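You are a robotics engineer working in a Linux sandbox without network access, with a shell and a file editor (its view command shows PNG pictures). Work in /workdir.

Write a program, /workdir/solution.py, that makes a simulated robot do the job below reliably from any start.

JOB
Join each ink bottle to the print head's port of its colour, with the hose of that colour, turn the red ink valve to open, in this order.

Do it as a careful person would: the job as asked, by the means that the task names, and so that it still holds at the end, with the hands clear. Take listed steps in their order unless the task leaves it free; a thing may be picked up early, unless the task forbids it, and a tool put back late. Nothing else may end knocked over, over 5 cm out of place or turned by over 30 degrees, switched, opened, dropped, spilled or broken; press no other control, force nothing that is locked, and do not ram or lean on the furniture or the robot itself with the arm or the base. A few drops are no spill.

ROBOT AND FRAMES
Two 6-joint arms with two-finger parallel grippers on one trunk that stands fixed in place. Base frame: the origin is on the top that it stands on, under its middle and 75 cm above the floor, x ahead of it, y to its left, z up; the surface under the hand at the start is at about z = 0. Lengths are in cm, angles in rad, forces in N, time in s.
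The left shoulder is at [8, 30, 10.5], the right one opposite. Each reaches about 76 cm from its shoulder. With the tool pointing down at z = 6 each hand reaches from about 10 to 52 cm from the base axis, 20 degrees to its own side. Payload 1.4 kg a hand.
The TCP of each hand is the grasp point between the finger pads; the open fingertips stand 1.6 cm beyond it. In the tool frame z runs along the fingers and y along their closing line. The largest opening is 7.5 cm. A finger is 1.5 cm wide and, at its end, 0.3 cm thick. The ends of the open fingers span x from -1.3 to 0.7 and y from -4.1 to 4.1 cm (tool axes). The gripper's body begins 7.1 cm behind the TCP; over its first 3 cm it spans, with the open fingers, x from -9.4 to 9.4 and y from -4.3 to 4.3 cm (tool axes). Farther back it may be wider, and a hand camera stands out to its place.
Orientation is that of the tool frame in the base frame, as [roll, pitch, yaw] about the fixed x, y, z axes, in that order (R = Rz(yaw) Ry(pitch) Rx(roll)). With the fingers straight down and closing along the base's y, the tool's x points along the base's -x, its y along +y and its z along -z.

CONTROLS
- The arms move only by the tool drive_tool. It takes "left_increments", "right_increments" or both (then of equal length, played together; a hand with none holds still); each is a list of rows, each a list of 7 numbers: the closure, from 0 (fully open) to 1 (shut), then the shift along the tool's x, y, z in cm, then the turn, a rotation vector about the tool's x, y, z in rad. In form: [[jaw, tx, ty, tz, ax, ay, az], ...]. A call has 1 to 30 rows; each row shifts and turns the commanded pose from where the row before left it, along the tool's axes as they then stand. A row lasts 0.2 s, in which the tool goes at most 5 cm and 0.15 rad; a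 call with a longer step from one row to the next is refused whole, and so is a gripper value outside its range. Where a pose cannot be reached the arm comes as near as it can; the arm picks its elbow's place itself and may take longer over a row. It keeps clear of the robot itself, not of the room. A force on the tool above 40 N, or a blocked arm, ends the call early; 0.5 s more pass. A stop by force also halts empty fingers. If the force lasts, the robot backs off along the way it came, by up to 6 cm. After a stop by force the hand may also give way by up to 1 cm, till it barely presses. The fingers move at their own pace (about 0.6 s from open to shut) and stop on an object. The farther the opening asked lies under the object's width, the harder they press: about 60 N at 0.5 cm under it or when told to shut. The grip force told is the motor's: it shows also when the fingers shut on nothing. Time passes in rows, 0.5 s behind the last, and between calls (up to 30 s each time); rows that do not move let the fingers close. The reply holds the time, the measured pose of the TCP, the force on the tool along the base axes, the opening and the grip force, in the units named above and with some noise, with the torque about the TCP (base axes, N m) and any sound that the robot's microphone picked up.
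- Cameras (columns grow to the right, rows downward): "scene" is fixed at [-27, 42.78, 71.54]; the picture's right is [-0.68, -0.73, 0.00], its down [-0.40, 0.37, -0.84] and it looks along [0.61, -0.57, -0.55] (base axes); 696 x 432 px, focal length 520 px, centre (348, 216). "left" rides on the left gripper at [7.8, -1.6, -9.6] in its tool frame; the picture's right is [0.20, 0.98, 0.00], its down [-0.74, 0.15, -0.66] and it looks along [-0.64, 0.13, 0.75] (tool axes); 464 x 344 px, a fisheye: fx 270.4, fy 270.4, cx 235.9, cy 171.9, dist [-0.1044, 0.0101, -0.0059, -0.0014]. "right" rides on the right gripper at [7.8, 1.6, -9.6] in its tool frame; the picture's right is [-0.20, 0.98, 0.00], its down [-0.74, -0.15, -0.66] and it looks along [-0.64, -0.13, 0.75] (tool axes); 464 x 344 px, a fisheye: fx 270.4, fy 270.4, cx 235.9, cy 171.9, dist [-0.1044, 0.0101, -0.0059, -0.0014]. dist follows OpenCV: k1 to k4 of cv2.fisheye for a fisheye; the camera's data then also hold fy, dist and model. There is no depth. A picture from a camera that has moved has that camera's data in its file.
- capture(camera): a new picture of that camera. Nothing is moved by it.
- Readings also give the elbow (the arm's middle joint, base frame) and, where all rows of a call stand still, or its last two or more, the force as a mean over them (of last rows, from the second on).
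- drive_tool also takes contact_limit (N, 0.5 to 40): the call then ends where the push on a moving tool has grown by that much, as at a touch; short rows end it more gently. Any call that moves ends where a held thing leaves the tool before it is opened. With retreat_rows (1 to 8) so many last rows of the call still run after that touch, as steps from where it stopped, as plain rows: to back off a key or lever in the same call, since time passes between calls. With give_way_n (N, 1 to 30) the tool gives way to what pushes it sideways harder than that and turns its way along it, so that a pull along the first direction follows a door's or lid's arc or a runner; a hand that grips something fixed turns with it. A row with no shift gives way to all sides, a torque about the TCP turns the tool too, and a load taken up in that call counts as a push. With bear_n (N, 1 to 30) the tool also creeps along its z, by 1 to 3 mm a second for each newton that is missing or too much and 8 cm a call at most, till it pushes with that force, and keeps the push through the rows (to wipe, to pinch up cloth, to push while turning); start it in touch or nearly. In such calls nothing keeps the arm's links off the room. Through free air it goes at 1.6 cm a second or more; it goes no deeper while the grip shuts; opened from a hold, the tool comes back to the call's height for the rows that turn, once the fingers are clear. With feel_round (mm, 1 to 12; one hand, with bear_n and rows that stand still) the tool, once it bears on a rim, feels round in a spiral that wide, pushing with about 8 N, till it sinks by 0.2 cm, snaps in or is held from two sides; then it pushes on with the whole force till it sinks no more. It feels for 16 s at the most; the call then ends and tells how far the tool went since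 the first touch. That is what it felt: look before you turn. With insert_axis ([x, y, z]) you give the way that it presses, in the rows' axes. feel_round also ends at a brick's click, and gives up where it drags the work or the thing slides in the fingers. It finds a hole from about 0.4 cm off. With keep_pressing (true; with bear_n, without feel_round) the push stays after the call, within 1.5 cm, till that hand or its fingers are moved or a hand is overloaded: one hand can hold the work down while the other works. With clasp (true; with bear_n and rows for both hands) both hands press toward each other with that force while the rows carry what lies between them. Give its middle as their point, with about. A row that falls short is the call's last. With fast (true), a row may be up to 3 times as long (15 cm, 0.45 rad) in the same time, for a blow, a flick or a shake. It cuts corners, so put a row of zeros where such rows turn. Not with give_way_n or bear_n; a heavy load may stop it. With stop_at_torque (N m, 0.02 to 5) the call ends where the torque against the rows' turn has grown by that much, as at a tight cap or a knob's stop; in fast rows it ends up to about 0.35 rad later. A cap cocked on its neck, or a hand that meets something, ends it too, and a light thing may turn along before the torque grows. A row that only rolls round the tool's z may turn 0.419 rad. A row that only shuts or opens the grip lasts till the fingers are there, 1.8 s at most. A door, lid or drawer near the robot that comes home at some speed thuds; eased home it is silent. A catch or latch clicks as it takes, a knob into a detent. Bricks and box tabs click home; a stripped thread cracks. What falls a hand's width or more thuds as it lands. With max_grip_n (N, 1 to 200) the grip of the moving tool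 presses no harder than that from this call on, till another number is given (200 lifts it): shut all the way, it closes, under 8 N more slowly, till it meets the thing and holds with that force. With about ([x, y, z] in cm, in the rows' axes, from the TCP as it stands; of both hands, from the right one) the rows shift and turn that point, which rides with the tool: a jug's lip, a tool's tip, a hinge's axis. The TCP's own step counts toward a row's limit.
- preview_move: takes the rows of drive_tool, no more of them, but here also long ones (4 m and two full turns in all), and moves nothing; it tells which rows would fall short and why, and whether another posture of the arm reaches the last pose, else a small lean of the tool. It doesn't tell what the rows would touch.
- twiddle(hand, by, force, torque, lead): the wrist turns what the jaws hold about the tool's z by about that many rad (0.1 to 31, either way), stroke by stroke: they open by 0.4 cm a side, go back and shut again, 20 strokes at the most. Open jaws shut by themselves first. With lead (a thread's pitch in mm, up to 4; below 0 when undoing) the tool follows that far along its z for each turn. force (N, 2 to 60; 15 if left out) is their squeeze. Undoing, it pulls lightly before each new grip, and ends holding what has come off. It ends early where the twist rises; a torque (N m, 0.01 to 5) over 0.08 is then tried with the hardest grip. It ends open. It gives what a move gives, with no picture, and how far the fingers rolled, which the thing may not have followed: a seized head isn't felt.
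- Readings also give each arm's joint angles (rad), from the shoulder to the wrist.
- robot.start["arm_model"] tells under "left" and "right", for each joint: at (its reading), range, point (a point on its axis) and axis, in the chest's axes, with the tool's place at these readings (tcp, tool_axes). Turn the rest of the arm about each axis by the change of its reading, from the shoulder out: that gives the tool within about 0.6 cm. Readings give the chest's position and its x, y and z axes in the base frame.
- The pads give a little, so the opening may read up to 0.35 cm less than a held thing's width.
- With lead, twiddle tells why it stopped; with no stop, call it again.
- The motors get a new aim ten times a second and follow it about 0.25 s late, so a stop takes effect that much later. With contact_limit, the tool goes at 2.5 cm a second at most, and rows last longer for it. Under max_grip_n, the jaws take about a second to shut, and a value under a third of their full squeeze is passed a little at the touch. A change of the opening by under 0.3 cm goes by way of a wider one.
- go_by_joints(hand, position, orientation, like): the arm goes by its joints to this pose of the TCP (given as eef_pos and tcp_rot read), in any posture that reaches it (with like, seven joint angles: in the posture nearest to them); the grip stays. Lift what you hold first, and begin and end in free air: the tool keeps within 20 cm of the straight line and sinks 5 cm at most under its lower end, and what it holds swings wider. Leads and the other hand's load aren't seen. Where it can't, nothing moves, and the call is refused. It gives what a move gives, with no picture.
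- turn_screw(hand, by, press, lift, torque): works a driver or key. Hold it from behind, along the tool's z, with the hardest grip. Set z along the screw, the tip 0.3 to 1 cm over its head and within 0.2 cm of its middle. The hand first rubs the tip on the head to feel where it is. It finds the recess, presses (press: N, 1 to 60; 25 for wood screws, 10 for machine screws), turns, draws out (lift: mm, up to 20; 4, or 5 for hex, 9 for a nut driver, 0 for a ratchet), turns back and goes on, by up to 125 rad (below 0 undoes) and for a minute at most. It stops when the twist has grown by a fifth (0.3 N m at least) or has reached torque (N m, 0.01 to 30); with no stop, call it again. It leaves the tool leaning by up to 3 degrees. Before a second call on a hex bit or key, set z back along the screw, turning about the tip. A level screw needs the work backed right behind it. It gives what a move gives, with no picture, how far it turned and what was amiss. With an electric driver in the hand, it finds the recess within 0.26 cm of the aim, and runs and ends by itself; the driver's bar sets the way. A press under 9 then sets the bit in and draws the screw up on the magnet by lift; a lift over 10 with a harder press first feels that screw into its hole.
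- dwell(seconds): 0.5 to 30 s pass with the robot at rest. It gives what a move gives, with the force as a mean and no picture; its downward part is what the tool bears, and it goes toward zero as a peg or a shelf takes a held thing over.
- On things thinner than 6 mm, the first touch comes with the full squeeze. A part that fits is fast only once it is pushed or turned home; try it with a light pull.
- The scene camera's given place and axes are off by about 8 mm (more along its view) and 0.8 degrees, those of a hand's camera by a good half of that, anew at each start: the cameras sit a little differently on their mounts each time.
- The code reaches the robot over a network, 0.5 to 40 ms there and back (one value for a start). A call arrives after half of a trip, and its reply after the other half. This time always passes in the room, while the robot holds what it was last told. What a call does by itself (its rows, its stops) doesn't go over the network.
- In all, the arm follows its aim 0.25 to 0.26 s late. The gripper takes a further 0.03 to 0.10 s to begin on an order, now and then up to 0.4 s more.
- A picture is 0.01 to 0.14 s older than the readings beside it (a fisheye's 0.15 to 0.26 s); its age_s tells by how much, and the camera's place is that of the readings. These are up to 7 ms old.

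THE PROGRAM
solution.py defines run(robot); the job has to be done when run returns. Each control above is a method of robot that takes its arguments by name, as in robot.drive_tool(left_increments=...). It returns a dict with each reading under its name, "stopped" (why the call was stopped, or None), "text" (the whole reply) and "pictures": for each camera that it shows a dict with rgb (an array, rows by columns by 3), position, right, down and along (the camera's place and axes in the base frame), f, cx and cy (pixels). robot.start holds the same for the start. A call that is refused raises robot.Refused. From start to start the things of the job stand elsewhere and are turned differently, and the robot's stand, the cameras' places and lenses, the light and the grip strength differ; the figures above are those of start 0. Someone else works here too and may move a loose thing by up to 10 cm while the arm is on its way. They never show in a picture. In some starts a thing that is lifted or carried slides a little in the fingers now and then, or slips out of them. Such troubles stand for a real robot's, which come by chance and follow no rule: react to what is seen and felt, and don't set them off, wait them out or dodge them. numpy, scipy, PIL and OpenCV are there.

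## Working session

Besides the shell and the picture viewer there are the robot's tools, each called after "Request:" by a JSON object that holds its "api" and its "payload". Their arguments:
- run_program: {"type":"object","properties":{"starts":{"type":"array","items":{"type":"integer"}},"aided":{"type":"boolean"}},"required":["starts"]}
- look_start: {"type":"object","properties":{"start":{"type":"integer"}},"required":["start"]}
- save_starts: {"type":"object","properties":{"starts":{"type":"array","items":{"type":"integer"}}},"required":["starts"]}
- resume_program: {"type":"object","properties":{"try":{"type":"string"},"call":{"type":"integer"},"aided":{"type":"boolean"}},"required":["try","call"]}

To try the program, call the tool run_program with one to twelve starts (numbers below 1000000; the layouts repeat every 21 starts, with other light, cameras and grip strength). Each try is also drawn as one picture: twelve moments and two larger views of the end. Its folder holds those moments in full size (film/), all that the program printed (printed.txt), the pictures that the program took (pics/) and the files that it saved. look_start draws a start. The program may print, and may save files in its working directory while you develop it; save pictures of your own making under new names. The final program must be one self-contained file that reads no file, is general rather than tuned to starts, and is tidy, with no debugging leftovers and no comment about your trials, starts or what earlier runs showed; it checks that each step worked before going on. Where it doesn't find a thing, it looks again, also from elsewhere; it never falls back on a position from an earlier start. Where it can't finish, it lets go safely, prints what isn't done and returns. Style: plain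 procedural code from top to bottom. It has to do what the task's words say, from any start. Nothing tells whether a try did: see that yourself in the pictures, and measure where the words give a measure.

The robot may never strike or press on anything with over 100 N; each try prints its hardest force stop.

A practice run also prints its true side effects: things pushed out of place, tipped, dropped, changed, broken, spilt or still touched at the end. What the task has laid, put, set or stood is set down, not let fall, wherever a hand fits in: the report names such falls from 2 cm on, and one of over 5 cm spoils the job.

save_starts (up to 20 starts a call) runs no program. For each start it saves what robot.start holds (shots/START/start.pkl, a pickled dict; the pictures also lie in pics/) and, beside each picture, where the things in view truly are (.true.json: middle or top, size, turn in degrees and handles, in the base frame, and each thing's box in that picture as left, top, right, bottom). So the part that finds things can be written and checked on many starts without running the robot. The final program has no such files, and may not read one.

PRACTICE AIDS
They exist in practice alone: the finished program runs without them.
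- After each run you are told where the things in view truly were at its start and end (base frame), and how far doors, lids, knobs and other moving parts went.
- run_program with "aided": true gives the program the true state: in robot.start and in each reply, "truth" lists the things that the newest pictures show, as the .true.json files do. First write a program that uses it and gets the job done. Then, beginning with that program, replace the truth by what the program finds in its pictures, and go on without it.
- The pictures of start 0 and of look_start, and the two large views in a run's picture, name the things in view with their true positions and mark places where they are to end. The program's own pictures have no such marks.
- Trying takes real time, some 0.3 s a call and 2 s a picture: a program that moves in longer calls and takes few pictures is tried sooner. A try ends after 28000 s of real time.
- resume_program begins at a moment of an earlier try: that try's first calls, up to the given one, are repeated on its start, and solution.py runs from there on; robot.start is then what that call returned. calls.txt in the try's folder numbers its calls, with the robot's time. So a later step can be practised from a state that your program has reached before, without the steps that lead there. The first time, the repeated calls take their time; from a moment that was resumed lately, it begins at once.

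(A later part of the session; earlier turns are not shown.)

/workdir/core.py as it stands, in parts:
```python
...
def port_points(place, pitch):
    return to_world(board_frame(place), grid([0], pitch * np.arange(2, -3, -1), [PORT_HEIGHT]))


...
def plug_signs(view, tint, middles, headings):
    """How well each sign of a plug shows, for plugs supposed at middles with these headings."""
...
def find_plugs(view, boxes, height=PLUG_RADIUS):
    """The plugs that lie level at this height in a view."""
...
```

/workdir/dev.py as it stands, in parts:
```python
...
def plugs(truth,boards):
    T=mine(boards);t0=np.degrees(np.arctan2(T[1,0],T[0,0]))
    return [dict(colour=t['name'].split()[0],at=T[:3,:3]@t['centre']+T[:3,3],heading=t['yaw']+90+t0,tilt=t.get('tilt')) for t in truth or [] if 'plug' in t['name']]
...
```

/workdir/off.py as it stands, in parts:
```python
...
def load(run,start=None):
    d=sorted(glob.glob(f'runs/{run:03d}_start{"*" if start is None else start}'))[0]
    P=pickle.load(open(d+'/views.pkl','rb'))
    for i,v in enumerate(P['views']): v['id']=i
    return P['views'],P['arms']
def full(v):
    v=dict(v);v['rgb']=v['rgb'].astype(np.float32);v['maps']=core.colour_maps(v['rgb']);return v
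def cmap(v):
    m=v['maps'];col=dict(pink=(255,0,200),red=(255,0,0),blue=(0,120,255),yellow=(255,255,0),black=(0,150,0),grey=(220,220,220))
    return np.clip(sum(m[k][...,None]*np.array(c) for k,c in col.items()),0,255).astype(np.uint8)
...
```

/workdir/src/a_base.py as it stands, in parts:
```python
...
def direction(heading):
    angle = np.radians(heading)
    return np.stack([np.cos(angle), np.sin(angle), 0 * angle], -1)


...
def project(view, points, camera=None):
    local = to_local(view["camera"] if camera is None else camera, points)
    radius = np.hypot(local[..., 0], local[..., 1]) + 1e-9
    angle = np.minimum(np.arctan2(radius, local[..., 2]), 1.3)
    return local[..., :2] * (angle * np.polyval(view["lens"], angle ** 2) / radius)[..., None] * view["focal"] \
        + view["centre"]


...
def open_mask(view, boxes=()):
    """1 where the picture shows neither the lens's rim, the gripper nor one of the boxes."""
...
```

```bash
cd /workdir && cat src/d_hand.py src/z_run.py
```

```text
# ---------------------------------------------------------------- handling a plug
# A plug's frame has its origin in the middle of the body and x toward the pin. A grip is that frame in the tool's.

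def plan_grasp(arm, plug):
    """The least awkward way to set the fingers round a plug, or None."""
    for (flip, lean, back), side in product(GRASPS, (0, 10, -10, 20, -20, 30, -30)):
        tip, heading = (plug["at"] - back * direction(plug["heading"])) * [1, 1, 0], plug["heading"] + flip
        goal = hand_pose(tip + 0.7 * abs(np.sin(np.radians(side))) * UP, heading, lean, side)
        lift = np.cross(direction(heading), goal[:3, 1])
        above = hand_pose(tip + 5 * lift + direction(heading), heading, lean - 10, side)
        if can_take(arm, [above, goal], 0.3):
            return dict(goal=goal, above=above, lift=lift, fit=(flip, lean) == (0, LEAN))
    return None


def descend(arm, goal, lift):
    """Bring the fingertips down to goal, slowly at the last."""
    path = line(arm, shifted(goal, 2.5 * lift), pace=0.9)
    path += line(arm, shifted(goal, 1.2 * lift), path[-1], pace=0.55)
    path += line(arm, shifted(goal, -0.15 * lift), path[-1], pace=0.27)
    follow(arm, path, np.zeros((len(path), 3)), rest=1)


def holding(arm):
    return arm["opening"] == 0 and reading(arm, "grip_width") > 0.8


def pick_up(arm, plug):
    """Look at a plug from close by, grasp and lift it. Gives the grip, and whether it is fit for plugging in."""
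    arm["opening"], moved = GRASP_OPENING, np.inf
    for _ in range(4):
        grasp = plan_grasp(arm, plug)
        if grasp is None:
            raise Trouble("a plug lay out of reach")
        if moved < 1.2:
            break
        travel(arm, grasp["above"])
        found = [other for other in find_plugs(look(arm), arm["boxes"]) if other["colour"] == plug["colour"]
                 and np.linalg.norm(other["at"] - plug["at"]) < 5]
        if not found:
            raise Trouble("a plug was not where it had been seen")
        moved, plug = np.linalg.norm(found[0]["at"] - plug["at"]), found[0]
        LOG('close look', plug['colour'], plug['at'], plug['heading'], 'score %.2f crowd %.2f moved %.2f' % (plug['score'], plug['crowding'], moved), grasp['fit'], 'side %d' % round(np.degrees(np.arccos(min(1, grasp['lift'][2]))))) #D
    descend(arm, grasp["goal"], grasp["lift"])
    set_opening(arm, 0.0)
    grip = np.linalg.inv(tool_now(arm)) @ level_frame(plug["at"], plug["heading"])
    LOG('shut', to_local(level_frame(plug['at'] * [1, 1, 0], plug['heading']), to_world(tool_now(arm), FINGERTIP)), reading(arm, 'grip_width')) #D
    move(arm, shifted(grasp["goal"], 4.5 * grasp["lift"]))
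    axis = unit(grip[:3, 0] * [1, 0, 1])
    across = np.array([0, np.sign(grip[1, 1]), 0])
    return pose(np.c_[axis, across, np.cross(axis, across)], grip[:3, 3] * [1, 0, 1]), grasp["fit"]


def carry(arm, goal):
    """Take the held plug to goal, straight or else by a detour round what is in the way."""
    start, options = tool_now(arm), []
    halfway = turn(turn_vector(goal[:3, :3] @ start[:3, :3].T) / 2) @ start[:3, :3]
    for part, shift in product((0.5, 0.15), ([0, 0, 0], [-4, 0, 0], [6, 0, 0], [-4, 0, 4], [-8, 0, 6])):
        try:
            path = line(arm, pose(halfway, start[:3, 3] + part * (goal - start)[:3, 3] + shift), pace=1.6)
            path += line(arm, goal, path[-1], pace=1.6)
        except Trouble:
            continue
        options.append((clearance(arm, path, 2 * PLUG_RADIUS), path))
        if options[-1][0] > min(1.5, clearance(arm, [true_joints(arm), path[-1]], 2 * PLUG_RADIUS) - 0.2):
            break
    if not options:
        raise Trouble("there was no way to carry a plug")
    follow(arm, max(options, key=lambda option: option[0])[1], rest=3)
    if not holding(arm):
        raise Trouble("a plug was not in the fingers")


def let_go(arm):
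    set_opening(arm, GRASP_OPENING)
    tool = tool_now(arm)
    move(arm, shifted(tool, 3.5 * UP - 3 * tool[:3, 2] * [1, 1, 0]))


def put_down(arm, grip, views, near, heading, tether):
    """Lay the held plug on a bare spot where it can be grasped well, and within its hose's reach of tether."""
    for spot in free_spots(arm, views, near, heading, 2.8)[:120]:
        goal = level_frame(spot + PLUG_RADIUS * UP, heading) @ np.linalg.inv(grip)
        if np.linalg.norm(spot - tether) < HOSE_REACH and can_take(arm, [goal, hand_pose(spot, heading)], 2):
            LOG('put down', spot, heading) #D
            carry(arm, shifted(goal, 4.5 * UP))
            descend(arm, shifted(goal, 0.2 * UP), UP)
            let_go(arm)
            return
    raise Trouble("there was no bare spot for a plug")


def measure_grip(view, grip):
    """Fit the outline of the held plug, which shows from behind and a little above, to the edges in a view."""
    along, radius, angle, sign, weight = np.array([(a, r, t, s, w) for a, r, ts, s, w in OUTLINE for t in ts]).T
    spokes, foot = direction(angle)[:, ::-1], along == -PLUG_HALF
    rim = np.outer(along + PLUG_HALF, [1, 0, 0]) + radius[:, None] * spokes
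    camera, image = np.linalg.inv(view["tool"]) @ view["camera"], np.sqrt(cv2.GaussianBlur(view["rgb"], (0, 0), 0.6))
    rear = grip[:3, 3] - PLUG_HALF * grip[:3, 0]
    sight = unit(rear - camera[:3, 3])
    across = unit(np.cross(grip[:3, 2], sight))
    trials = grid([0], 0.08 * np.arange(-4, 5), 0.08 * np.arange(-12, 13), 2.5 * np.arange(-6, 7), [0])
    for scale in (2, 1, 1, 1, 1, 0.5, 0.5, 0.5, 0.25, 0.25, 0.12):
        if scale < 2:
            trials = trials[best] + scale * grid(*[[-1, 0, 1]] * 5) * [0.25, 0.04, 0.04, 1.5, 1.5]
        rotations = grip[:3, :3] @ Rotation.from_euler("YZ", trials[:, 3:], degrees=True).as_matrix()
        rears = rear + trials[:, :3] @ [sight, across, np.cross(sight, across)]
        middles = rears + PLUG_HALF * rotations[..., 0]
        points = (rim + (0.04 + 0.02 * scale) * np.array([-spokes, spokes]))[:, None] @ rotations.swapaxes(1, 2)
        inner, outer = pixel_values(image, project(view, points + rears[:, None], camera))
        darker = ramp(np.median(inner[:, foot].min(2), axis=1)[:, None] - inner.min(2), 0.3, 1.2)
        contrast = np.linalg.norm(inner - outer, axis=2) * darker
        edges = np.where(sign == 0, 1.2 * contrast / (contrast + 0.7),
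                         np.log1p(1.5 * np.maximum(sign * (inner.min(2) - outer.min(2)), 0)))
        doubt = 2 * trials[:, 0] ** 2 + np.minimum(80 * middles[:, 1] ** 2, 8) \
            + 2 * np.log1p((trials[:, 3] / 4) ** 2 + (trials[:, 4] / 3) ** 2)
        best = (edges @ weight - doubt).argmax()
    LOG('grip', trials[best], 'edges %.2f collar %.2f' % (edges[best] @ weight / weight.sum(), edges[best][foot].mean())) #D
    return pose(rotations[best], middles[best])


# ---------------------------------------------------------------- plugging in

def plugging_pose(grip, pin, heading):
    """Tool pose that has the end of the plug's pin at pin, with the plug as level as the gripper's lean allows."""
    droop = np.radians(max(LEAST_LEAN - np.degrees(np.arcsin(grip[2, 0])), 0))
    frame = level_frame(pin, heading) @ pose(turn([0, -droop, 0]), np.zeros(3))
    return shifted(frame, -(PLUG_HALF + PIN_LENGTH) * frame[:3, 0]) @ np.linalg.inv(grip)


def well_held(grip):
    lean, tip = np.degrees(np.arcsin(grip[2, 0])), to_local(grip, FINGERTIP)
    LOG('held lean %.1f' % lean, tip) #D
    return LEAST_LEAN - 3 < lean < LEAN + 10 and -1.3 < tip[0] < 0.35


def run_up(arm, goal, inward):
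    """Come to goal from behind with every joint sliding one way, so that friction acts the same each time."""
    end = line(arm, goal)[-1]
    stroke = end - line(arm, shifted(goal, -2 * inward), end)[-1]
    start = end - np.sign(stroke) * np.maximum(np.abs(stroke), 0.028)
    follow(arm, swing(arm, true_joints(arm), start) + [start] + [start + (end - start) * part for part in eased(8)])


def press(arm, grip, mouth, heading, steps):
    """Take the pin through steps of (depth in the port, push along it). Tells whether it snapped in."""
    path = [line(arm, plugging_pose(grip, mouth + depth * direction(heading), heading))[-1] for depth, _ in steps]
    pin = to_world(grip, np.array([PLUG_HALF + PIN_LENGTH, 0, 0]))
    follow(arm, path, [force * direction(heading) for _, force in steps], pin)
    LOG('pushed', to_world(tool_now(arm), pin) - mouth, reading(arm, 'ft_force'), 'SNAP' if "snap" in arm["reply"]["text"] else 'no snap') #D
    return "snap" in arm["reply"]["text"]


def plug_in(arm, grip, port, heading):
    """Push the held plug home. Where it does not snap in, it is drawn back and its present grip is given."""
    inward = direction(heading)
    for offset in PORT_TRIES + [None]:
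        carry(arm, plugging_pose(grip, port - 4.5 * inward + 2.4 * UP, heading))
        view = look(arm)
        grip = measure_grip(view, grip)
        TRUTH(arm, grip, view) #D
        if offset is None or not well_held(grip):
            return grip
        mouth = to_world(level_frame(port, heading), np.array(offset))
        goal = plugging_pose(grip, mouth - 0.6 * inward, heading)
        for _ in range(4):
            run_up(arm, goal, inward)
            miss = to_world(tool_now(arm), to_local(goal, mouth)) - mouth
            LOG('run-up', miss) #D
            if np.linalg.norm(np.cross(miss, inward)) < 0.1:
                break
        TRUTH(arm, grip, look(arm)) #D
        if press(arm, grip, mouth, heading, PUSH):
            TRUTH(arm, grip, look(arm)) #D
            let_go(arm)
            return None
        press(arm, grip, mouth, heading, PULL)


# ---------------------------------------------------------------- the job

def recover(arm):
    """After a stop: set down what is held, draw back into free air and make the commanded pose known again."""
    for step in ("back", "lower", "open", "raise"):
        try:
            tool = tool_now(arm)
            height = to_world(tool, FINGERTIP)[2]
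            if step == "back" and holding(arm) and clearance(arm, [true_joints(arm)]) < 3 and height > 2:
                move(arm, shifted(tool, -4 * unit(tool[:3, 3] - arm["foot"]) * [1, 1, 0]), touching=True)
            elif step == "lower" and holding(arm) and clearance(arm, [true_joints(arm)]) > 2:
                move(arm, shifted(tool, (0.4 - height) * UP), pace=0.4, touching=True)
            elif step == "open":
                set_opening(arm, max(arm["opening"], GRASP_OPENING))
            elif step == "raise" and height < 10:
                move(arm, shifted(tool, 4 * UP - 2 * tool[:3, 2]), touching=True)
        except Trouble:
            continue
    anchor(arm)


def join_end(arm, board, other, colours, attempt, failures):
    """Put one plug of one of these colours into a board. Gives its colour, or None if it has to be tried again."""
    plugs, views = search(arm, board, other, colours, attempt)
    plugs.sort(key=lambda plug: sum(np.linalg.norm(plug["at"] - spot) < 1.5 for spot in failures))
    plug = next((plug for plug in plugs if plan_grasp(arm, plug)), None)
    if plug is None:
        raise Trouble("no plug was found within reach")
    failures.append(plug["at"])
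    port, tether = (port_points(b["place"], b["pitch"])[b["colours"].index(plug["colour"])] for b in (board, other))
    grip, fit = pick_up(arm, plug)
    if fit:
        grip = plug_in(arm, grip, port, board["place"][2])
    if grip is None:
        return plug["colour"]
    side = np.sign(board["place"][1] - other["place"][1])
    near = (plug["at"] + to_world(board_frame(board["place"]), np.array([-14, 10 * side, 0]))) / 2
    heading = board["place"][2] + 60 * side if grip[1, 1] > 0 else heading_of(near - arm["foot"]) + 85 * side
    put_down(arm, grip, views, near, heading, tether if plug["colour"] in other["joined"] else near)
    return None


def join_hoses(arm, boards):
    """Join hose after hose, and look over all plugs at the end; one that has come out is put in again."""
    head, rack = boards["print head"], boards["rack"]
    attempt, failures = 0, []
    for _ in range(45):
        try:
            if len(head["joined"] & rack["joined"]) == len(COLOURS):
                for board in (rack, head):
                    board["joined"] = seated_colours(arm, board)
                if len(head["joined"] & rack["joined"]) == len(COLOURS):
                    return
            jobs = [(rack, head, head["joined"] - rack["joined"]), (head, rack, set(COLOURS) - head["joined"])]
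            jobs = [job for job in jobs if job[2]]
            board, other, colours = jobs[attempt // 3 % len(jobs)]
            attempt += 1
            colour = join_end(arm, board, other, colours, attempt - 1, failures)
            if colour:
                board["joined"].add(colour)
                attempt, failures = 0, []
        except Trouble as trouble:
            print("Trying again:", trouble)
            recover(arm)
    raise Trouble("not every plug went in")


def run(robot):
    left, right = make_arm(robot, "left"), make_arm(robot, "right")
    boards, arm = {}, left
    try:
        anchor(left)
        valve = find_valve(left)
        if DEV.get('valve_only'): open_valve(left, valve); return #D
        park(left)

        arm = right
        anchor(right)
        boards = look_around(right, [-35, -10, 15, 40], 42, BOARDS)
        DEV['boards'] = boards #D
        right["boxes"] += valve_boxes(valve, boards["rack"])
        study_boards(right, boards)
        feel_table(right, boards)
        join_hoses(right, boards)
        park(right)

        arm = left
        open_valve(left, valve)
        park(left)
    except (Trouble, robot.Refused) as trouble:
        print("Stopped:", trouble)
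        recover(arm)
```

```bash
cd /workdir && cat src/e_valve.py; cat dev.py; cat off.py; cat summ.py; cat mock.py; cat mk.sh; ls runs | tail -5; ls runs/$(ls runs | tail -1)
```

```text
# ---------------------------------------------------------------- valve

def paddle_footprint(views, near, span, levels):
    """The points on the table round near over which the views show red at all these heights."""
    spots = near + grid(*[np.linspace(-span, span, 121)] * 2, [0])
    red, seen = 0, 0.3
    for view in views:
        shown = open_mask(view)
        values = np.min([sample(view, np.dstack([view["maps"]["red"] * shown, shown]), spots + level * UP)
                         for level in levels], axis=0)
        red, seen = red + (values[:, 0] > 0.5), seen + values[:, 1]
    count, labels = cv2.connectedComponents(((red > 0.7 * seen) & (red > 1)).reshape(121, 121).astype(np.uint8))
    if count < 2:
        raise Trouble("the valve was not found")
    return spots[labels.ravel() == 1 + np.bincount(labels.ravel())[1:].argmax()]


def sight_paddle(arm, near, ahead):
    """The pivot of the paddle and the heading of its short end, which is about ahead when the valve is shut."""
    arm["opening"], views = FULL_OPENING, []
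    for heading in ahead + np.array([0, -40, -80]):
        travel(arm, hand_pose(near + 11 * UP - direction(heading), heading, 25))
        views.append(look(arm))
    spots = paddle_footprint(views, near, 5, PADDLE_LEVELS)
    heading = heading_of(np.linalg.svd(spots - spots.mean(0), full_matrices=False)[2][0])
    heading = (heading - ahead + 135) % 180 + ahead - 135
    LOG('paddle', spots.mean(0), heading, len(spots), np.ptp(to_local(level_frame(near, heading), spots), axis=0)) #D
    return spots.mean(0) + PADDLE_OFFSET * direction(heading), heading


def find_valve(arm):
    """Calibrate the arm on the rack and find the valve beside it."""
    boards = look_around(arm, [-35, -45, -55, -65], 50, ["rack"])
    study_boards(arm, boards)
    rack = boards["rack"]
    views = [placed(arm, view, arm["errors"]) for view, _, _ in arm["ring_sightings"]]
    spots = paddle_footprint(views, board_frame(rack["place"])[:3, 3], 26, [np.mean(PADDLE_LEVELS)])
    LOG('valve near', spots.mean(0), len(spots)) #D
    pivot, _ = sight_paddle(arm, spots.mean(0), rack["place"][2])
    return dict(pivot=pivot, heading=rack["place"][2], by_rack=to_local(board_frame(rack["place"]), pivot))


def valve_boxes(valve, rack):
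    foot = to_world(board_frame(rack["place"]), valve["by_rack"])
    return [block(foot, 3.1, 3.3, 3.2, rack["place"][2]), block(foot, 2.4, 0.9, 6.3, rack["place"][2])]


def open_valve(arm, valve):
    """Turn the paddle a quarter turn, in stages so that nothing is forced, till it is seen to stand open."""
    goal = valve["heading"] + OPEN_TURN
    for beyond in (2, 4, 6, None):
        pivot, heading = sight_paddle(arm, valve["pivot"], valve["heading"])
        if abs(heading - goal) < 6:
            return
        if beyond is None:
            raise Trouble("the valve did not turn all the way")
        tip, arm["opening"] = pivot + PADDLE_LEVELS[0] * UP, 3.5
        travel(arm, hand_pose(tip + 4 * UP, heading, VALVE_LEAN))
        move(arm, hand_pose(tip, heading, VALVE_LEAN), pace=0.5)
        set_opening(arm, 0.0)
        LOG('valve grip', reading(arm, 'grip_width'), to_world(tool_now(arm), FINGERTIP) - tip) #D
        for stage in np.linspace(heading, goal + np.copysign(beyond, OPEN_TURN), 7)[1:]:
            move(arm, hand_pose(tip, stage, VALVE_LEAN), pace=1, touching=True)
            LOG('valve', stage, heading_of(tool_now(arm)[:3, 1]) - 90, to_world(tool_now(arm), FINGERTIP) - tip, reading(arm, 'torque')) #D
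            if tool_now(arm)[:3, 1] @ direction(stage + 90) < np.cos(np.radians(12)):
                break
        set_opening(arm, 3.5)
        move(arm, shifted(tool_now(arm), 5 * UP))

import pickle,time,numpy as np,copy
np.set_printoptions(precision=2,suppress=True,linewidth=220)
VIEWS=[];S=dict(n=0,truth=None,t=0,**eval(open('/workdir/opts.txt').read()))
class Wrap:
    def __init__(s,r): s.r=r;s.start=r.start;s.Refused=r.Refused
    def __getattr__(s,k):
        f=getattr(s.r,k)
        def g(**kw):
            S['n']+=1;r=f(**kw)
            if k=='capture': S['truth']=r.get('truth')
            if 'time_s' in r: S['t']=r['time_s']
            ex=[l for l in r['text'].split('\n') if not l.startswith(('time_s','left_','right_','chest','taken','stops so')) and 'joints allow' not in l]
            if ex and k!='preview_move' and ex!=['heard: snap']: log('reply',ex)
            return r
        return g
def log(*a):
    with open('dev.txt','a') as f: print('[c%d v%d %ds]'%(S['n'],len(VIEWS)-1,S['t']),*a,file=f)
def go(G,robot,run):
    look=G['look'];G['LOG']=log;G['DEV']=S
    def look2(arm):
        v=look(arm);v['id']=len(VIEWS);v['truth']=S['truth']
        VIEWS.append(dict({k:x for k,x in v.items() if k not in('maps',)},rgb=v['rgb'].astype(np.uint8),call=S['n'],hand=arm['hand'],errors=arm['errors'].copy(),boards=copy.deepcopy(S.get('boards')),boxes=list(arm['boxes']),state=copy.deepcopy({k:arm[k] for k in('aim','lead','way','opening')})))
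        S[arm['hand']]=arm
        return v
    G['look']=look2
    def note(view,**kw): VIEWS[view['id']].update(copy.deepcopy(kw))
    G['NOTE']=note;G['TRUTH']=lambda *a:truth_held(G,*a)
    G['print']=lambda *a:(print(*a),log('PRINT',*a))
    t=time.time();c=time.process_time()
    try: run(Wrap(robot))
    finally:
        log('real',round(time.time()-t),'cpu',round(time.process_time()-c))
        pickle.dump(dict(views=VIEWS,arms={h:{k:v for k,v in S[h].items() if k not in('robot','tip_sightings','ring_sightings')} for h in('left','right') if h in S}),open('views.pkl','wb'))
def mine(boards):
    """4x4: true frame -> calibrated frame"""
    a,b=boards['rack']['place'][:2],boards['print head']['place'][:2]
    t=np.arctan2(*(a-b)[::-1])-np.pi/2;T=np.eye(4);T[:2,:2]=[[np.cos(t),-np.sin(t)],[np.sin(t),np.cos(t)]]
    T[:2,3]=(a+b)/2-T[:2,:2]@[45,-23.5];return T
def plugs(truth,boards):
    T=mine(boards);t0=np.degrees(np.arctan2(T[1,0],T[0,0]))
    return [dict(colour=t['name'].split()[0],at=T[:3,:3]@t['centre']+T[:3,3],heading=t['yaw']+90+t0,tilt=t.get('tilt')) for t in truth or [] if 'plug' in t['name']]
def truth_held(G,arm,grip,view):
    W=view['tool']@grip;c=W[:3,3];a=W[:3,0]
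    P=sorted([p for p in plugs(view['truth'],S['boards']) if np.linalg.norm(p['at']-c)<2],key=lambda p:np.linalg.norm(p['at']-c))
    VIEWS[view['id']]['grip']=grip.copy()
    if P: log('  truth-mine',P[0]['at']+.1*a-c,'tilt',P[0]['tilt'],'mine %.1f'%np.degrees(np.arcsin(a[2])))
def restore(G,robot,path,i):
    v=pickle.load(open('/workdir/runs/%s/views.pkl'%path,'rb'))['views'][i]
    arm=G['make_arm'](robot,v['hand']);arm.update(v['state'],errors=v['errors'],boxes=v['boxes']);S['boards']=v['boards']
    return arm,v
import pickle,glob,cv2,numpy as np,core
from core import *
from show import grid as G,up
np.set_printoptions(precision=2,suppress=True,linewidth=200)
def load(run,start=None):
    d=sorted(glob.glob(f'runs/{run:03d}_start{"*" if start is None else start}'))[0]
    P=pickle.load(open(d+'/views.pkl','rb'))
    for i,v in enumerate(P['views']): v['id']=i
    return P['views'],P['arms']
def full(v):
    v=dict(v);v['rgb']=v['rgb'].astype(np.float32);v['maps']=core.colour_maps(v['rgb']);return v
def cmap(v):
    m=v['maps'];col=dict(pink=(255,0,200),red=(255,0,0),blue=(0,120,255),yellow=(255,255,0),black=(0,150,0),grey=(220,220,220))
    return np.clip(sum(m[k][...,None]*np.array(c) for k,c in col.items()),0,255).astype(np.uint8)
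def recal(r,s,ids):
    V,A=load(r,s);arm=A['right'];arm['touches']=[];arm['tip_sightings']=[];arm['ring_sightings']=[];B=V[-1]['boards']
    if len(arm['errors'])==14: arm['errors']=np.insert(arm['errors'],8,[0,0])
    F=lambda v:placed(arm,full(v),arm['errors'])
    sight_fingertips(arm,[F(v) for v in V[:4]]);sight_fingertips(arm,[F(v) for v in V[4:8]])
    for v in map(F,V[:22]):
        for n,b in B.items():
            rr=find_rings(v,port_points(b['place'],b['pitch']),.45)
            if len(rr)>1: arm['ring_sightings'].append((v,n,rr))
    calibrate(arm,B)
    arm['touches']=[V[i] for i in ids];calibrate(arm,B)
    return V,arm,B
def top(views,res=.16):
    X,Y=np.meshgrid(np.arange(52,0,-res),np.arange(24,-66,-res),indexing='ij');Pt=np.dstack([X,Y,0*X+.4])
    out=np.zeros(X.shape+(3,));best=np.zeros(X.shape)
    for v in views:
        m=open_mask(v);w=(sample(v,m,Pt)+.01)/np.linalg.norm(Pt-v['camera'][:3,3],axis=-1)
        c=sample(v,v['rgb'].astype(np.float32),Pt);k=w>best;out[k]=c[k];best[k]=w[k]
    return (255*(out/255)**.75).astype(np.uint8)
import sys,glob,re
for f in sorted(glob.glob('runs/%03d_start%s/dev.txt'%(int(sys.argv[1]),sys.argv[2] if len(sys.argv)>2 else '*'))):
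    print(f);o='';prev='';T='';held=''
    for l in open(f):
        if '] ' not in l: continue
        h,r=l.strip().split('] ',1);r=re.sub(r'(?<![0-9])0\.','.',re.sub(r' +',' ',r))
        if r.startswith('close look'):
            if o: print(o)
            w=r.split();o=h.split()[1]+' '+w[2][:3]+' '+re.search(r'crowd \S+',r)[0][6:]+('' if w[-1]=='0' else ' s'+w[-1])+(' UNFIT' if 'False' in r else '')
        elif r.startswith('shut'): o+=' '+r[5:]
        elif r.startswith('held'): held=r.split()[2];o+=' L'+held
        elif 'truth-mine' in r and prev=='run-up': o+=' T'+re.search(r'\[.*\]',r)[0]+re.search(r'tilt (\d+)',r)[1]
        elif r.startswith('pushed') and prev!='pushed': o+=' SNAP' if 'SNAP' in r else ' MISS'
        elif r.startswith(('PRINT','put down','reply','real','check')): o+=' | '+(h if r[:4]=='real' else '')+r[:130]
        prev=r.split()[0]
    print(o)
from off import *
import core
class Rob:
    class Refused(Exception): pass
    def __init__(s): s.start=pickle.load(open('shots/1/start.pkl','rb'))
    def preview_move(s,**k): return dict(text='ok')
MIN=[9];LOW=[9]
def msend(arm,aims):
    h=arm['hand'];arm['reply']=dict(arm['reply'],text='snap' if SNAP[0] else '',**{h+'_grip_width':max(arm['opening'],1.15)});arm['aim']=aims[-1]
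f0=core.follow
def mfollow(arm,path,*a,**k):
    assert np.abs(np.diff([true_joints(arm)]+list(path),axis=0)).max()<.35,'jump'
    MIN[0]=min(MIN[0],clearance(arm,path,max(arm['opening'],1.2)));ROWS[0]+=len(path)+3
    lead=arm['lead'].copy();f0(arm,path,*a,**k);arm['lead']=lead;arm['reply'][arm['hand']+'_joint angles']=np.insert(path[-1],2,0)
SNAP=[1];ROWS=[0]
core.send=msend;core.follow=mfollow;core.look=lambda arm:{};core.measure_grip=lambda v,g:g;core.LOG=lambda *a:None
def fs(arm,views,near,heading,width):
    s=near*[1,1,0]+grid(np.arange(-12,13),np.arange(-12,13),[0]);return s[np.argsort(np.linalg.norm(s-near,axis=1))]
core.free_spots=fs
def setup():
    arm=make_arm(Rob(),'right');arm['aim']=read_pose(arm)
    B={'rack':dict(BOARDS['rack'],name='rack',place=np.array([45,-8.5,0]),colours=COLOURS,joined=set()),'print head':dict(BOARDS['print head'],name='print head',place=np.array([45,-38.5,0]),colours=('pink','grey','black','yellow','blue'),joined=set())}
    arm['boxes']+=valve_boxes(dict(by_rack=np.array([-2,19,0])),B['rack'])+[b for x in B.values() for b in board_boxes(x)]
    return arm,B
if __name__=='__main__':
    import time
    arm,B=setup();park(arm);L=make_arm(Rob(),'left');L['aim']=read_pose(L);park(L);core.calibrate=lambda *a:None;feel_table(arm,B);print(len(arm['touches']),MIN)
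    rng=np.random.default_rng(0);t=time.time()
    C=[(43.4,-41.8,-76),(46,-56.9,-81),(13.8,-41.8,-86),(12,-43,-90),(10,-48,-95),(13,-47.8,-95),(43,-45,-67),(21.2,-37.5,-95),(22,-45,-126),(17.2,-40.2,-87),(27.6,-60,-81),(8,12,93),(10.8,13.4,93),(42.5,0,90),(41.5,4.5,85),(37.7,6.6,94),(38,17,80),(23.8,-1.2,160),(36.7,-4,58),(33,16,87),(38,-8,0),(43,-8,0),(38,-38,0),(43,-38,0),(30,-30,150),(25,-10,-150)]
    for n,(x,y,h) in enumerate(C):
      for SNAP[0] in (1,0):
        arm,B=setup();MIN[0]=9;ROWS[0]=0;b,o=(B['rack'],B['print head'])[::1 if y>-24 else -1];c=COLOURS[n%5];info=[]
        core.find_plugs=lambda *a:[dict(at=np.array([x,y,.65]),heading=h,colour=c,score=.9,crowding=0,range=20)]
        core.LOG=lambda *a:info.append(a[-2:]) if a[0] in('close look','put down') else None
        try: r=join_end(arm,b,o,{c},n%3,[])
        except Trouble as e: r=e
        if SNAP[0] or r is not None or info[0][0]: print(x,y,h,r,info[0 if SNAP[0] else 1:],'clear %.1f'%MIN[0],ROWS[0]*.2//1,end='; ' if SNAP[0] else '')
      print()
    print(time.time()-t)
#!/bin/bash
# dev build: keeps lines ending in "#D"; "final" strips them
cd /workdir
cat src/*.py > core.py
if [ "$1" = final ]; then grep -v '#D$' core.py > solution.py; else cat core.py devtail.py > solution.py; fi
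python3 lint.py solution.py $1
021_start10
021_start13
021_start2
021_start3
021_start4
calls.txt
dev.txt
film
film.png
pics
printed.txt
solution.py
views.pkl
```

View /workdir/runs/021_start2/film.png

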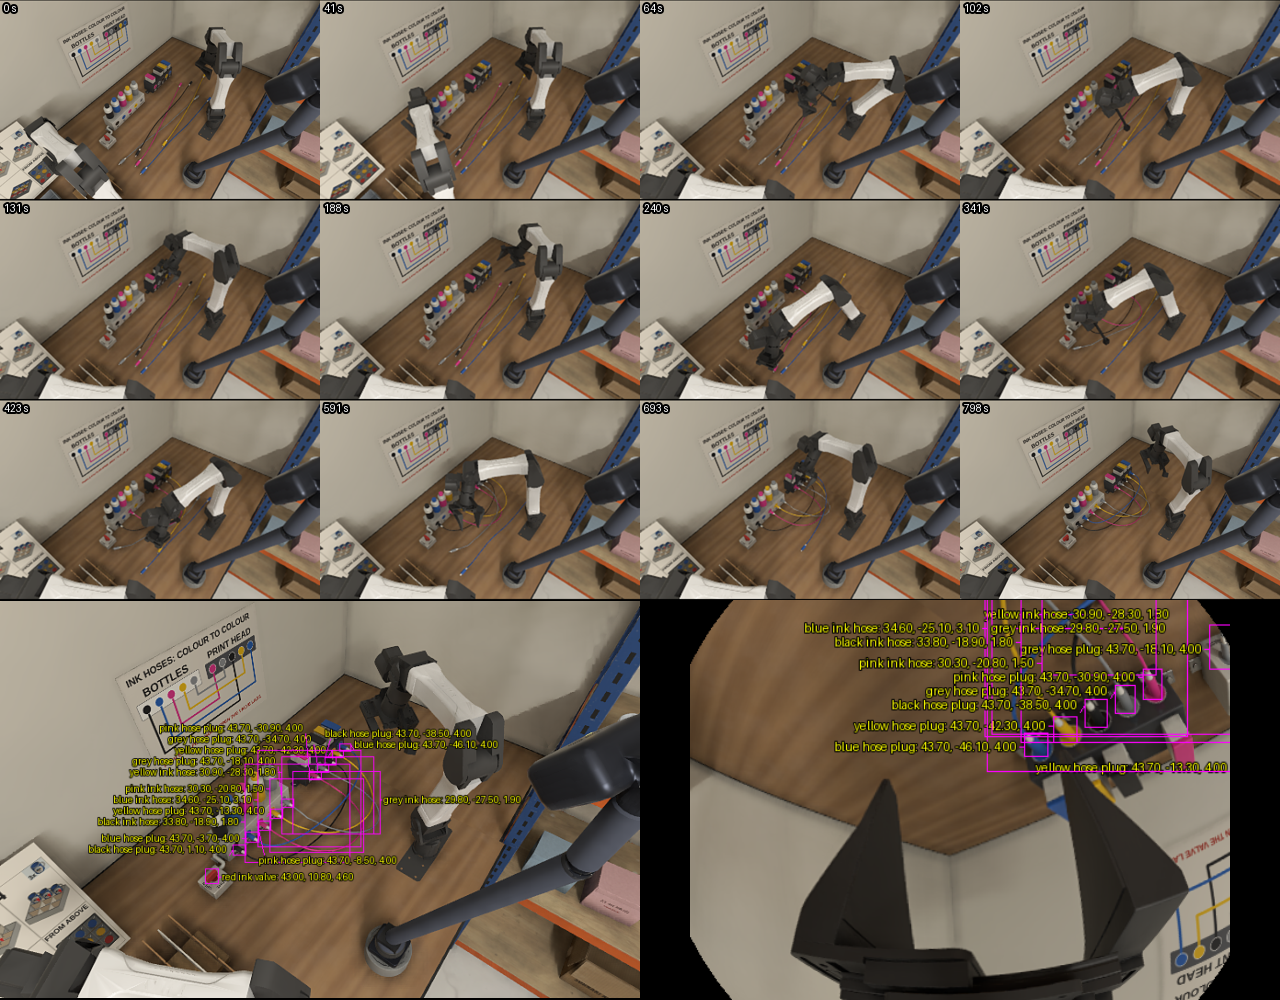

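```bash
cd /workdir && grep -n "seen\|PRINT\|SNAP" runs/021_start3/dev.txt | cut -c1-260 | head -40; cat devtail.py; ls runs; cat show.py
```

```text
13:[c134 v46 195s] seen [('blue', [42.0, -42.0], 283, 1.0, 0.06), ('pink', [38.0, -48.0], 282, 0.99, 0.0), ('black', [29.0, -45.0], 274, 0.96, 0.0), ('yellow', [19.0, -42.0], 273, 0.87, 0.11), ('grey', [12.0, -42.0], 272, 0.97, 0.0)]
22:[c148 v49 221s] pushed [0.96 0.06 0.05] [-1.6 -0.1 -0.4] SNAP
24:[c157 v53 234s] seen [('blue', [33.0, 1.0], 80, 0.97, 0.09)]
32:[c170 v56 259s] pushed [ 1.11 -0.11  0.02] [-3.9 -1.4  0. ] SNAP
34:[c180 v60 275s] seen [('pink', [38.0, -48.0], 282, 0.85, 0.02), ('black', [29.0, -45.0], 275, 0.97, 0.0), ('yellow', [19.0, -42.0], 271, 0.83, 0.01), ('grey', [12.0, -42.0], 273, 0.97, 0.04)]
37:[c189 v61 292s] PRINT Trying again: a plug was not in the fingers
38:[c204 v67 315s] seen [('pink', [38.0, -48.0], 284, 0.86, 0.0), ('black', [29.0, -45.0], 275, 0.95, 0.0), ('grey', [12.0, -42.0], 273, 0.99, 0.0), ('yellow', [18.0, -42.0], 272, 0.85, 0.17), ('pink', [36.0, 7.0], 94, 0.98, 0.0), ('black', [25.0, 10.0], 92, 0
48:[c219 v70 347s] pushed [ 0.9  -0.02  0.08] [-4.1 -0.2 -2. ] SNAP
50:[c228 v74 360s] seen [('black', [25.0, 8.0], 89, 0.93, 0.0)]
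60:[c243 v77 392s] pushed [ 0.97 -0.02  0.14] [-5.  -3.1 -0.6] SNAP
62:[c253 v81 408s] seen [('pink', [38.0, -48.0], 285, 0.89, 0.09), ('yellow', [18.0, -42.0], 271, 0.84, 0.01), ('grey', [12.0, -42.0], 272, 0.98, 0.03)]
65:[c262 v82 425s] PRINT Trying again: a plug was not in the fingers
66:[c277 v88 448s] seen [('pink', [38.0, -48.0], 285, 0.86, 0.0), ('yellow', [18.0, -42.0], 270, 0.87, 0.15), ('grey', [12.0, -42.0], 273, 0.99, 0.0), ('pink', [36.0, 7.0], 94, 0.98, 0.08), ('yellow', [15.0, 14.0], 94, 0.87, 0.0)]
75:[c291 v91 476s] pushed [0.94 0.01 0.02] [-4.5  0.9  0.1] SNAP
77:[c300 v95 489s] seen [('yellow', [16.0, 1.0], 99, 0.97, 0.0)]
78:[c304 v96 495s] PRINT Trying again: a plug was not where it had been seen
79:[c319 v102 518s] seen [('yellow', [16.0, 1.0], 100, 0.97, 0.0), ('yellow', [39.0, -43.0], 170, 0.71, 0.08)]
80:[c323 v103 526s] PRINT Trying again: a plug was not where it had been seen
81:[c338 v109 548s] seen [('yellow', [16.0, 1.0], 100, 0.93, 0.0), ('yellow', [40.0, -44.0], 169, 0.66, 0.0)]
82:[c342 v110 555s] PRINT Trying again: a plug was not where it had been seen
83:[c357 v116 577s] seen [('pink', [38.0, -48.0], 285, 0.9, 0.08), ('grey', [12.0, -42.0], 273, 0.98, 0.03)]
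86:[c366 v117 594s] PRINT Trying again: a plug was not in the fingers
87:[c381 v123 617s] seen [('pink', [39.0, -48.0], 285, 0.87, 0.0), ('grey', [12.0, -42.0], 273, 0.98, 0.0), ('pink', [36.0, 7.0], 95, 0.98, 0.0)]
95:[c394 v126 643s] pushed [ 1.12 -0.12 -0.02] [-4.4  0.6 -3.2] SNAP
97:[c403 v130 656s] seen [('yellow', [16.0, 1.0], 100, 0.97, 0.0)]
98:[c407 v131 662s] PRINT Trying again: a plug was not where it had been seen
99:[c422 v137 685s] seen [('yellow', [16.0, 1.0], 100, 0.97, 0.0), ('grey', [10.0, 5.0], 109, 0.75, 0.06), ('grey', [40.0, -36.0], 171, 0.71, 0.0), ('grey', [32.0, -33.0], 163, 0.74, 0.38)]
108:[c437 v140 721s] pushed [ 1.28 -0.06  0.01] [-2.6 -0.5 -3.6] SNAP
110:[c446 v144 733s] seen [('yellow', [16.0, 1.0], 100, 0.97, 0.0)]
111:[c450 v145 740s] PRINT Trying again: a plug was not where it had been seen
112:[c465 v151 762s] seen [('yellow', [16.0, 1.0], 100, 0.97, 0.0)]
113:[c470 v152 774s] PRINT Trying again: a plug was not where it had been seen
114:[c485 v158 796s] seen [('yellow', [16.0, 1.0], 100, 0.95, 0.0), ('yellow', [30.0, -38.0], 307, 0.68, 0.2), ('yellow', [40.0, -44.0], 168, 0.64, 0.0)]
115:[c489 v159 802s] PRINT Trying again: a plug was not where it had been seen
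116:[c504 v165 824s] seen [('pink', [39.0, -48.0], 286, 0.86, 0.01)]
117:[c508 v166 831s] PRINT Trying again: a plug was not where it had been seen
118:[c523 v172 852s] seen [('pink', [39.0, -48.0], 285, 0.87, 0.0), ('pink', [36.0, 7.0], 95, 0.98, 0.0)]
127:[c537 v175 883s] pushed [ 1.08 -0.08 -0.05] [-2.8 -0.3 -2.6] SNAP
129:[c546 v179 896s] seen [('yellow', [16.0, -1.0], 99, 0.98, 0.0)]
130:[c550 v180 902s] PRINT Trying again: a plug was not where it had been seen


# ================= development wrapper (not part of the final program)
_run = run
def run(robot):
    import sys; sys.path.insert(0, '/workdir')
    import dev
    dev.go(globals(), robot, _run)
003_start0
004_start0
005_start0
006_start0
006_start1
006_start4
006_start6
007_start0
008_start0
009_start0
010_start0
011_start0
012_start1
013_start0
013_start1
013_start4
013_start6
014_start0
014_start10
014_start13
014_start3
014_start6
014_start7
015_start10
015_start13
015_start3
015_start7
016_start1
016_start4
017_start1
017_start2
017_start4
017_start5
018_start2
018_start5
019_start2
019_start5
020_start0
020_start10
020_start13
020_start2
020_start3
020_start4
021_start0
021_start10
021_start13
021_start2
021_start3
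021_start4
import sys,pickle,cv2,numpy as np
def grid(ims,n,path='v/a.png'):
    ims=list(ims)
    while len(ims)%n: ims.append(ims[0]*0)
    cv2.imwrite(path,np.vstack([np.hstack(ims[i:i+n]) for i in range(0,len(ims),n)])[:,:,::-1])
def caps(run):
    return [e for e in pickle.load(open(f'runs/{run}/log.pkl','rb')) if e['kind']=='cap']
def pic(e): return e['c']['pictures'][e['cam']]
def up(im,f): return cv2.resize(im,None,fx=f,fy=f,interpolation=cv2.INTER_CUBIC)
if __name__=='__main__':
    C=caps(sys.argv[1]); idx=eval(sys.argv[2]) if len(sys.argv)>2 else range(len(C))
    grid([pic(C[i])['rgb'] for i in idx if C[i]['cam']!='scene'],3)
```

```bash
cd /workdir && ./mk.sh; cat > t.py <<'E'
from off import *
import dev
V,A=load(21,3)
ims=[]
for i in (96,103,110,166,61,82):
    v=full(V[i]);im=V[i]['rgb'].copy()
    for p in dev.plugs(v['truth'],v['boards']):
        px=project(v,p['at']);cv2.circle(im,px.astype(int).tolist(),3,(0,255,0),-1)
    m=open_mask(v,v['boxes']);im=(im*(0.5+0.5*m[...,None])).astype(np.uint8)
    print(i,v['joints'],v['tool'][:3,3],[(p['colour'],p['at'],p['heading'],p['score']) for p in find_plugs(v,v['boxes'])])
    ims.append(im)
G(ims,3)
E
python3 t.py
```

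```text
96 [ 1.2  -0.01  2.06  0.58  1.32 -0.43] [15.94  1.37  6.72] []
103 [-0.4   0.09  1.98  0.53  1.48 -0.17] [ 39.23 -43.37   6.5 ] [('pink', array([ 38.42, -48.35,   0.65]), np.float64(283.0), np.float32(0.9380002))]
110 [ 1.19 -0.01  2.07  0.58  1.3  -0.45] [15.94  1.24  6.56] []
166 [-0.43  0.24  1.78  0.73  1.94  0.84] [ 38.89 -48.35   6.76] [('blue', array([ 42.9 , -50.02,   0.65]), np.float64(343.0), np.float32(0.78922784))]
61 [-0.42  0.22  1.81  0.74  1.96  0.91] [ 38.19 -48.25   6.51] [('black', array([ 29.19, -44.69,   0.65]), np.float64(276.0), np.float32(0.9156753)), ('pink', array([ 37.97, -48.22,   0.65]), np.float64(282.0), np.float32(0.85587114))]
82 [-0.43  0.21  1.82  0.71  1.95  0.85] [ 38.34 -48.48   6.74] [('pink', array([ 38.16, -48.45,   0.65]), np.float64(281.0), np.float32(0.8450178)), ('blue', array([ 43.07, -50.06,   0.65]), np.float64(341.0), np.float32(0.7856842))]
```

View /workdir/v/a.png

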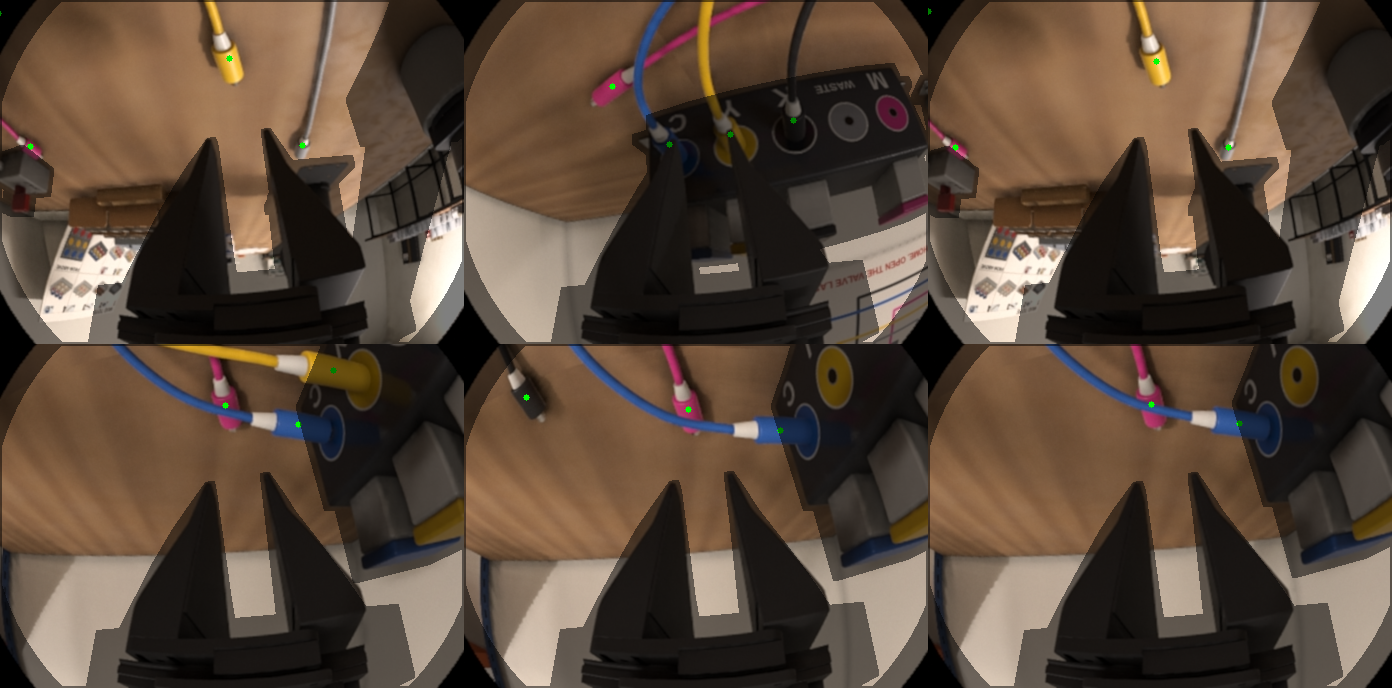

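```bash
cd /workdir && cat > t.py <<'E'
from off import *
import dev
V,A=load(21,3)
ims=[]
for i in (96,110):
    v=full(V[i]);im=V[i]['rgb'].copy()
    for p in dev.plugs(v['truth'],v['boards']):
        if p['colour']=='yellow' and p['at'][0]<20:
            s=plug_signs(v,'yellow',p['at'][None],np.array([p['heading']]));print({k:round(float(x[0]),2) for k,x in s.items()})
            px=project(v,p['at']).astype(int);print(im[px[1],px[0]],im[px[1],px[0]+40],im[px[1]-16,px[0]-6])
    ims+=[im,cmap(v),np.dstack([v['maps']['cool']*255,np.clip(v['maps']['light']*200+128,0,255),v['maps']['yellow']*255]).astype(np.uint8)]
G(ims,3)
E
python3 t.py; grep -n "seen\|PRINT" runs/021_start0/dev.txt | cut -c1-150 | sed -n 8,22p
```

```text
{'body': 0.8, 'light': 0.13, 'flanks': 0.01, 'front': 0.25, 'hose': 1.0, 'verges': 0.0, 'collar': 0.99, 'score': 0.88}
[255 216 120] [155 117  88] [255 240 230]
{'body': 0.84, 'light': 0.09, 'flanks': 0.0, 'front': 0.16, 'hose': 1.0, 'verges': 0.0, 'collar': 0.99, 'score': 0.91}
[251 204 100] [157 119  90] [239 224 210]
54:[c253 v81 398s] PRINT Trying again: a plug was not in the fingers
55:[c268 v87 418s] seen [('pink', [42.0, -1.0], 53, 0.84, 0.31)]
58:[c278 v88 440s] PRINT Trying again: a plug was not in the fingers
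59:[c293 v94 461s] seen [('black', [32.0, -56.0], 283, 0.92, 0.0), ('yellow', [18.0, -44.0], 264, 0.91, 0.02), ('grey', [12.0, -48.0], 265, 0.95, 0.0)
70:[c316 v101 502s] seen [('pink', [42.0, -1.0], 52, 0.93, 0.03), ('black', [34.0, -2.0], 90, 0.95, 0.0)]
73:[c325 v102 516s] PRINT Trying again: a plug was not in the fingers
74:[c340 v108 537s] seen [('pink', [42.0, -1.0], 49, 0.94, 0.08), ('black', [34.0, -2.0], 91, 0.96, 0.0)]
84:[c363 v115 583s] seen []
85:[c363 v115 583s] PRINT Trying again: no plug was found within reach
86:[c377 v121 600s] seen [('pink', [43.0, -1.0], 44, 0.78, 0.19)]
87:[c382 v122 612s] PRINT Trying again: a plug was not where it had been seen
88:[c397 v128 633s] seen [('pink', [43.0, -1.0], 46, 0.83, 0.21)]
89:[c402 v129 645s] PRINT Trying again: a plug was not where it had been seen
90:[c417 v135 667s] seen [('yellow', [18.0, -44.0], 263, 0.91, 0.01), ('grey', [12.0, -48.0], 265, 0.92, 0.0), ('grey', [18.0, 7.0], 85, 0.89, 0.0), (
100:[c439 v142 704s] seen [('yellow', [23.0, 3.0], 85, 0.95, 0.0)]
```

View /workdir/v/a.png

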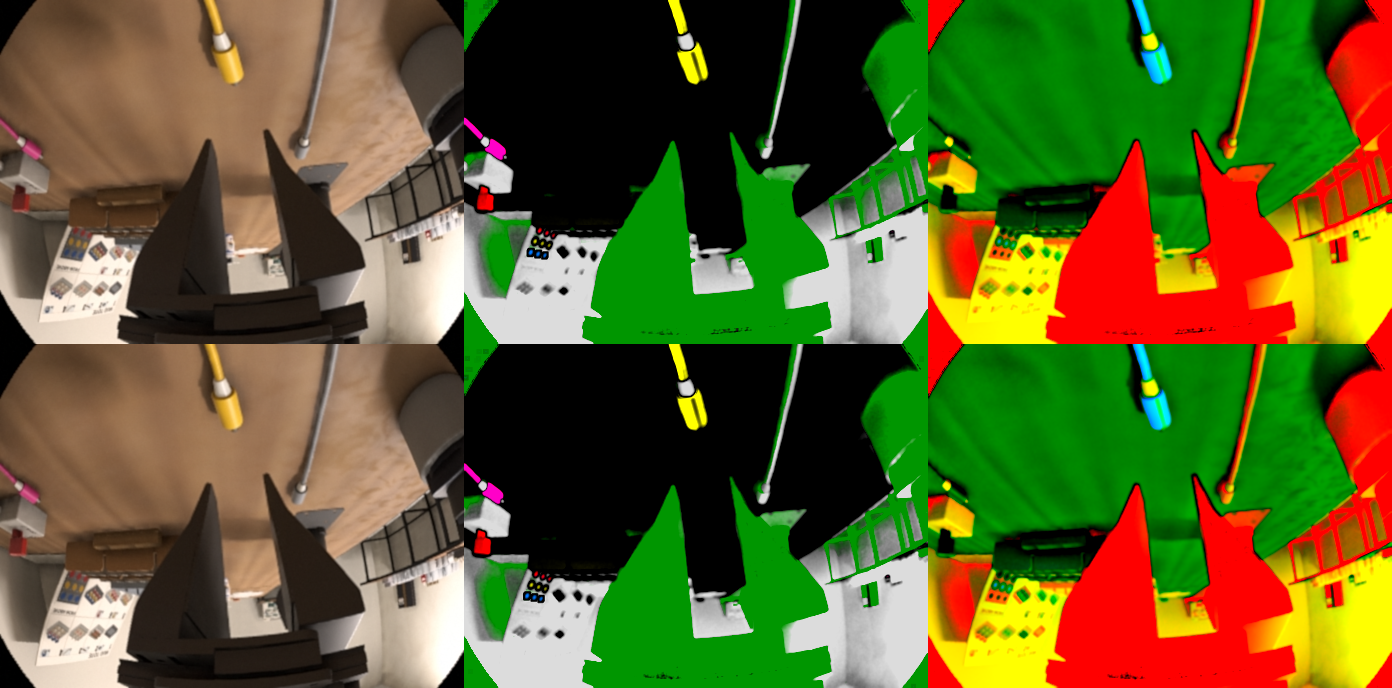

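```bash
cd /workdir && cat > t.py <<'E'
from off import *
import dev
ims=[]
for s in (2,4,13):
    V,A=load(21,s)
    R=[v for v in V if v['hand']=='right'][-4:]
    for v in R:
        im=v['rgb'].copy()
        for b in v['boards'].values():
            for p in port_points(b['place'],b['pitch']):
                px=project(v,p-3.15*direction(b['place'][2]));cv2.circle(im,px.round().astype(int).tolist(),1,(255,0,0),-1)
        ims.append(im[:230,20:444])
G(ims,4)
E
python3 t.py
```

```text
(no output)
```

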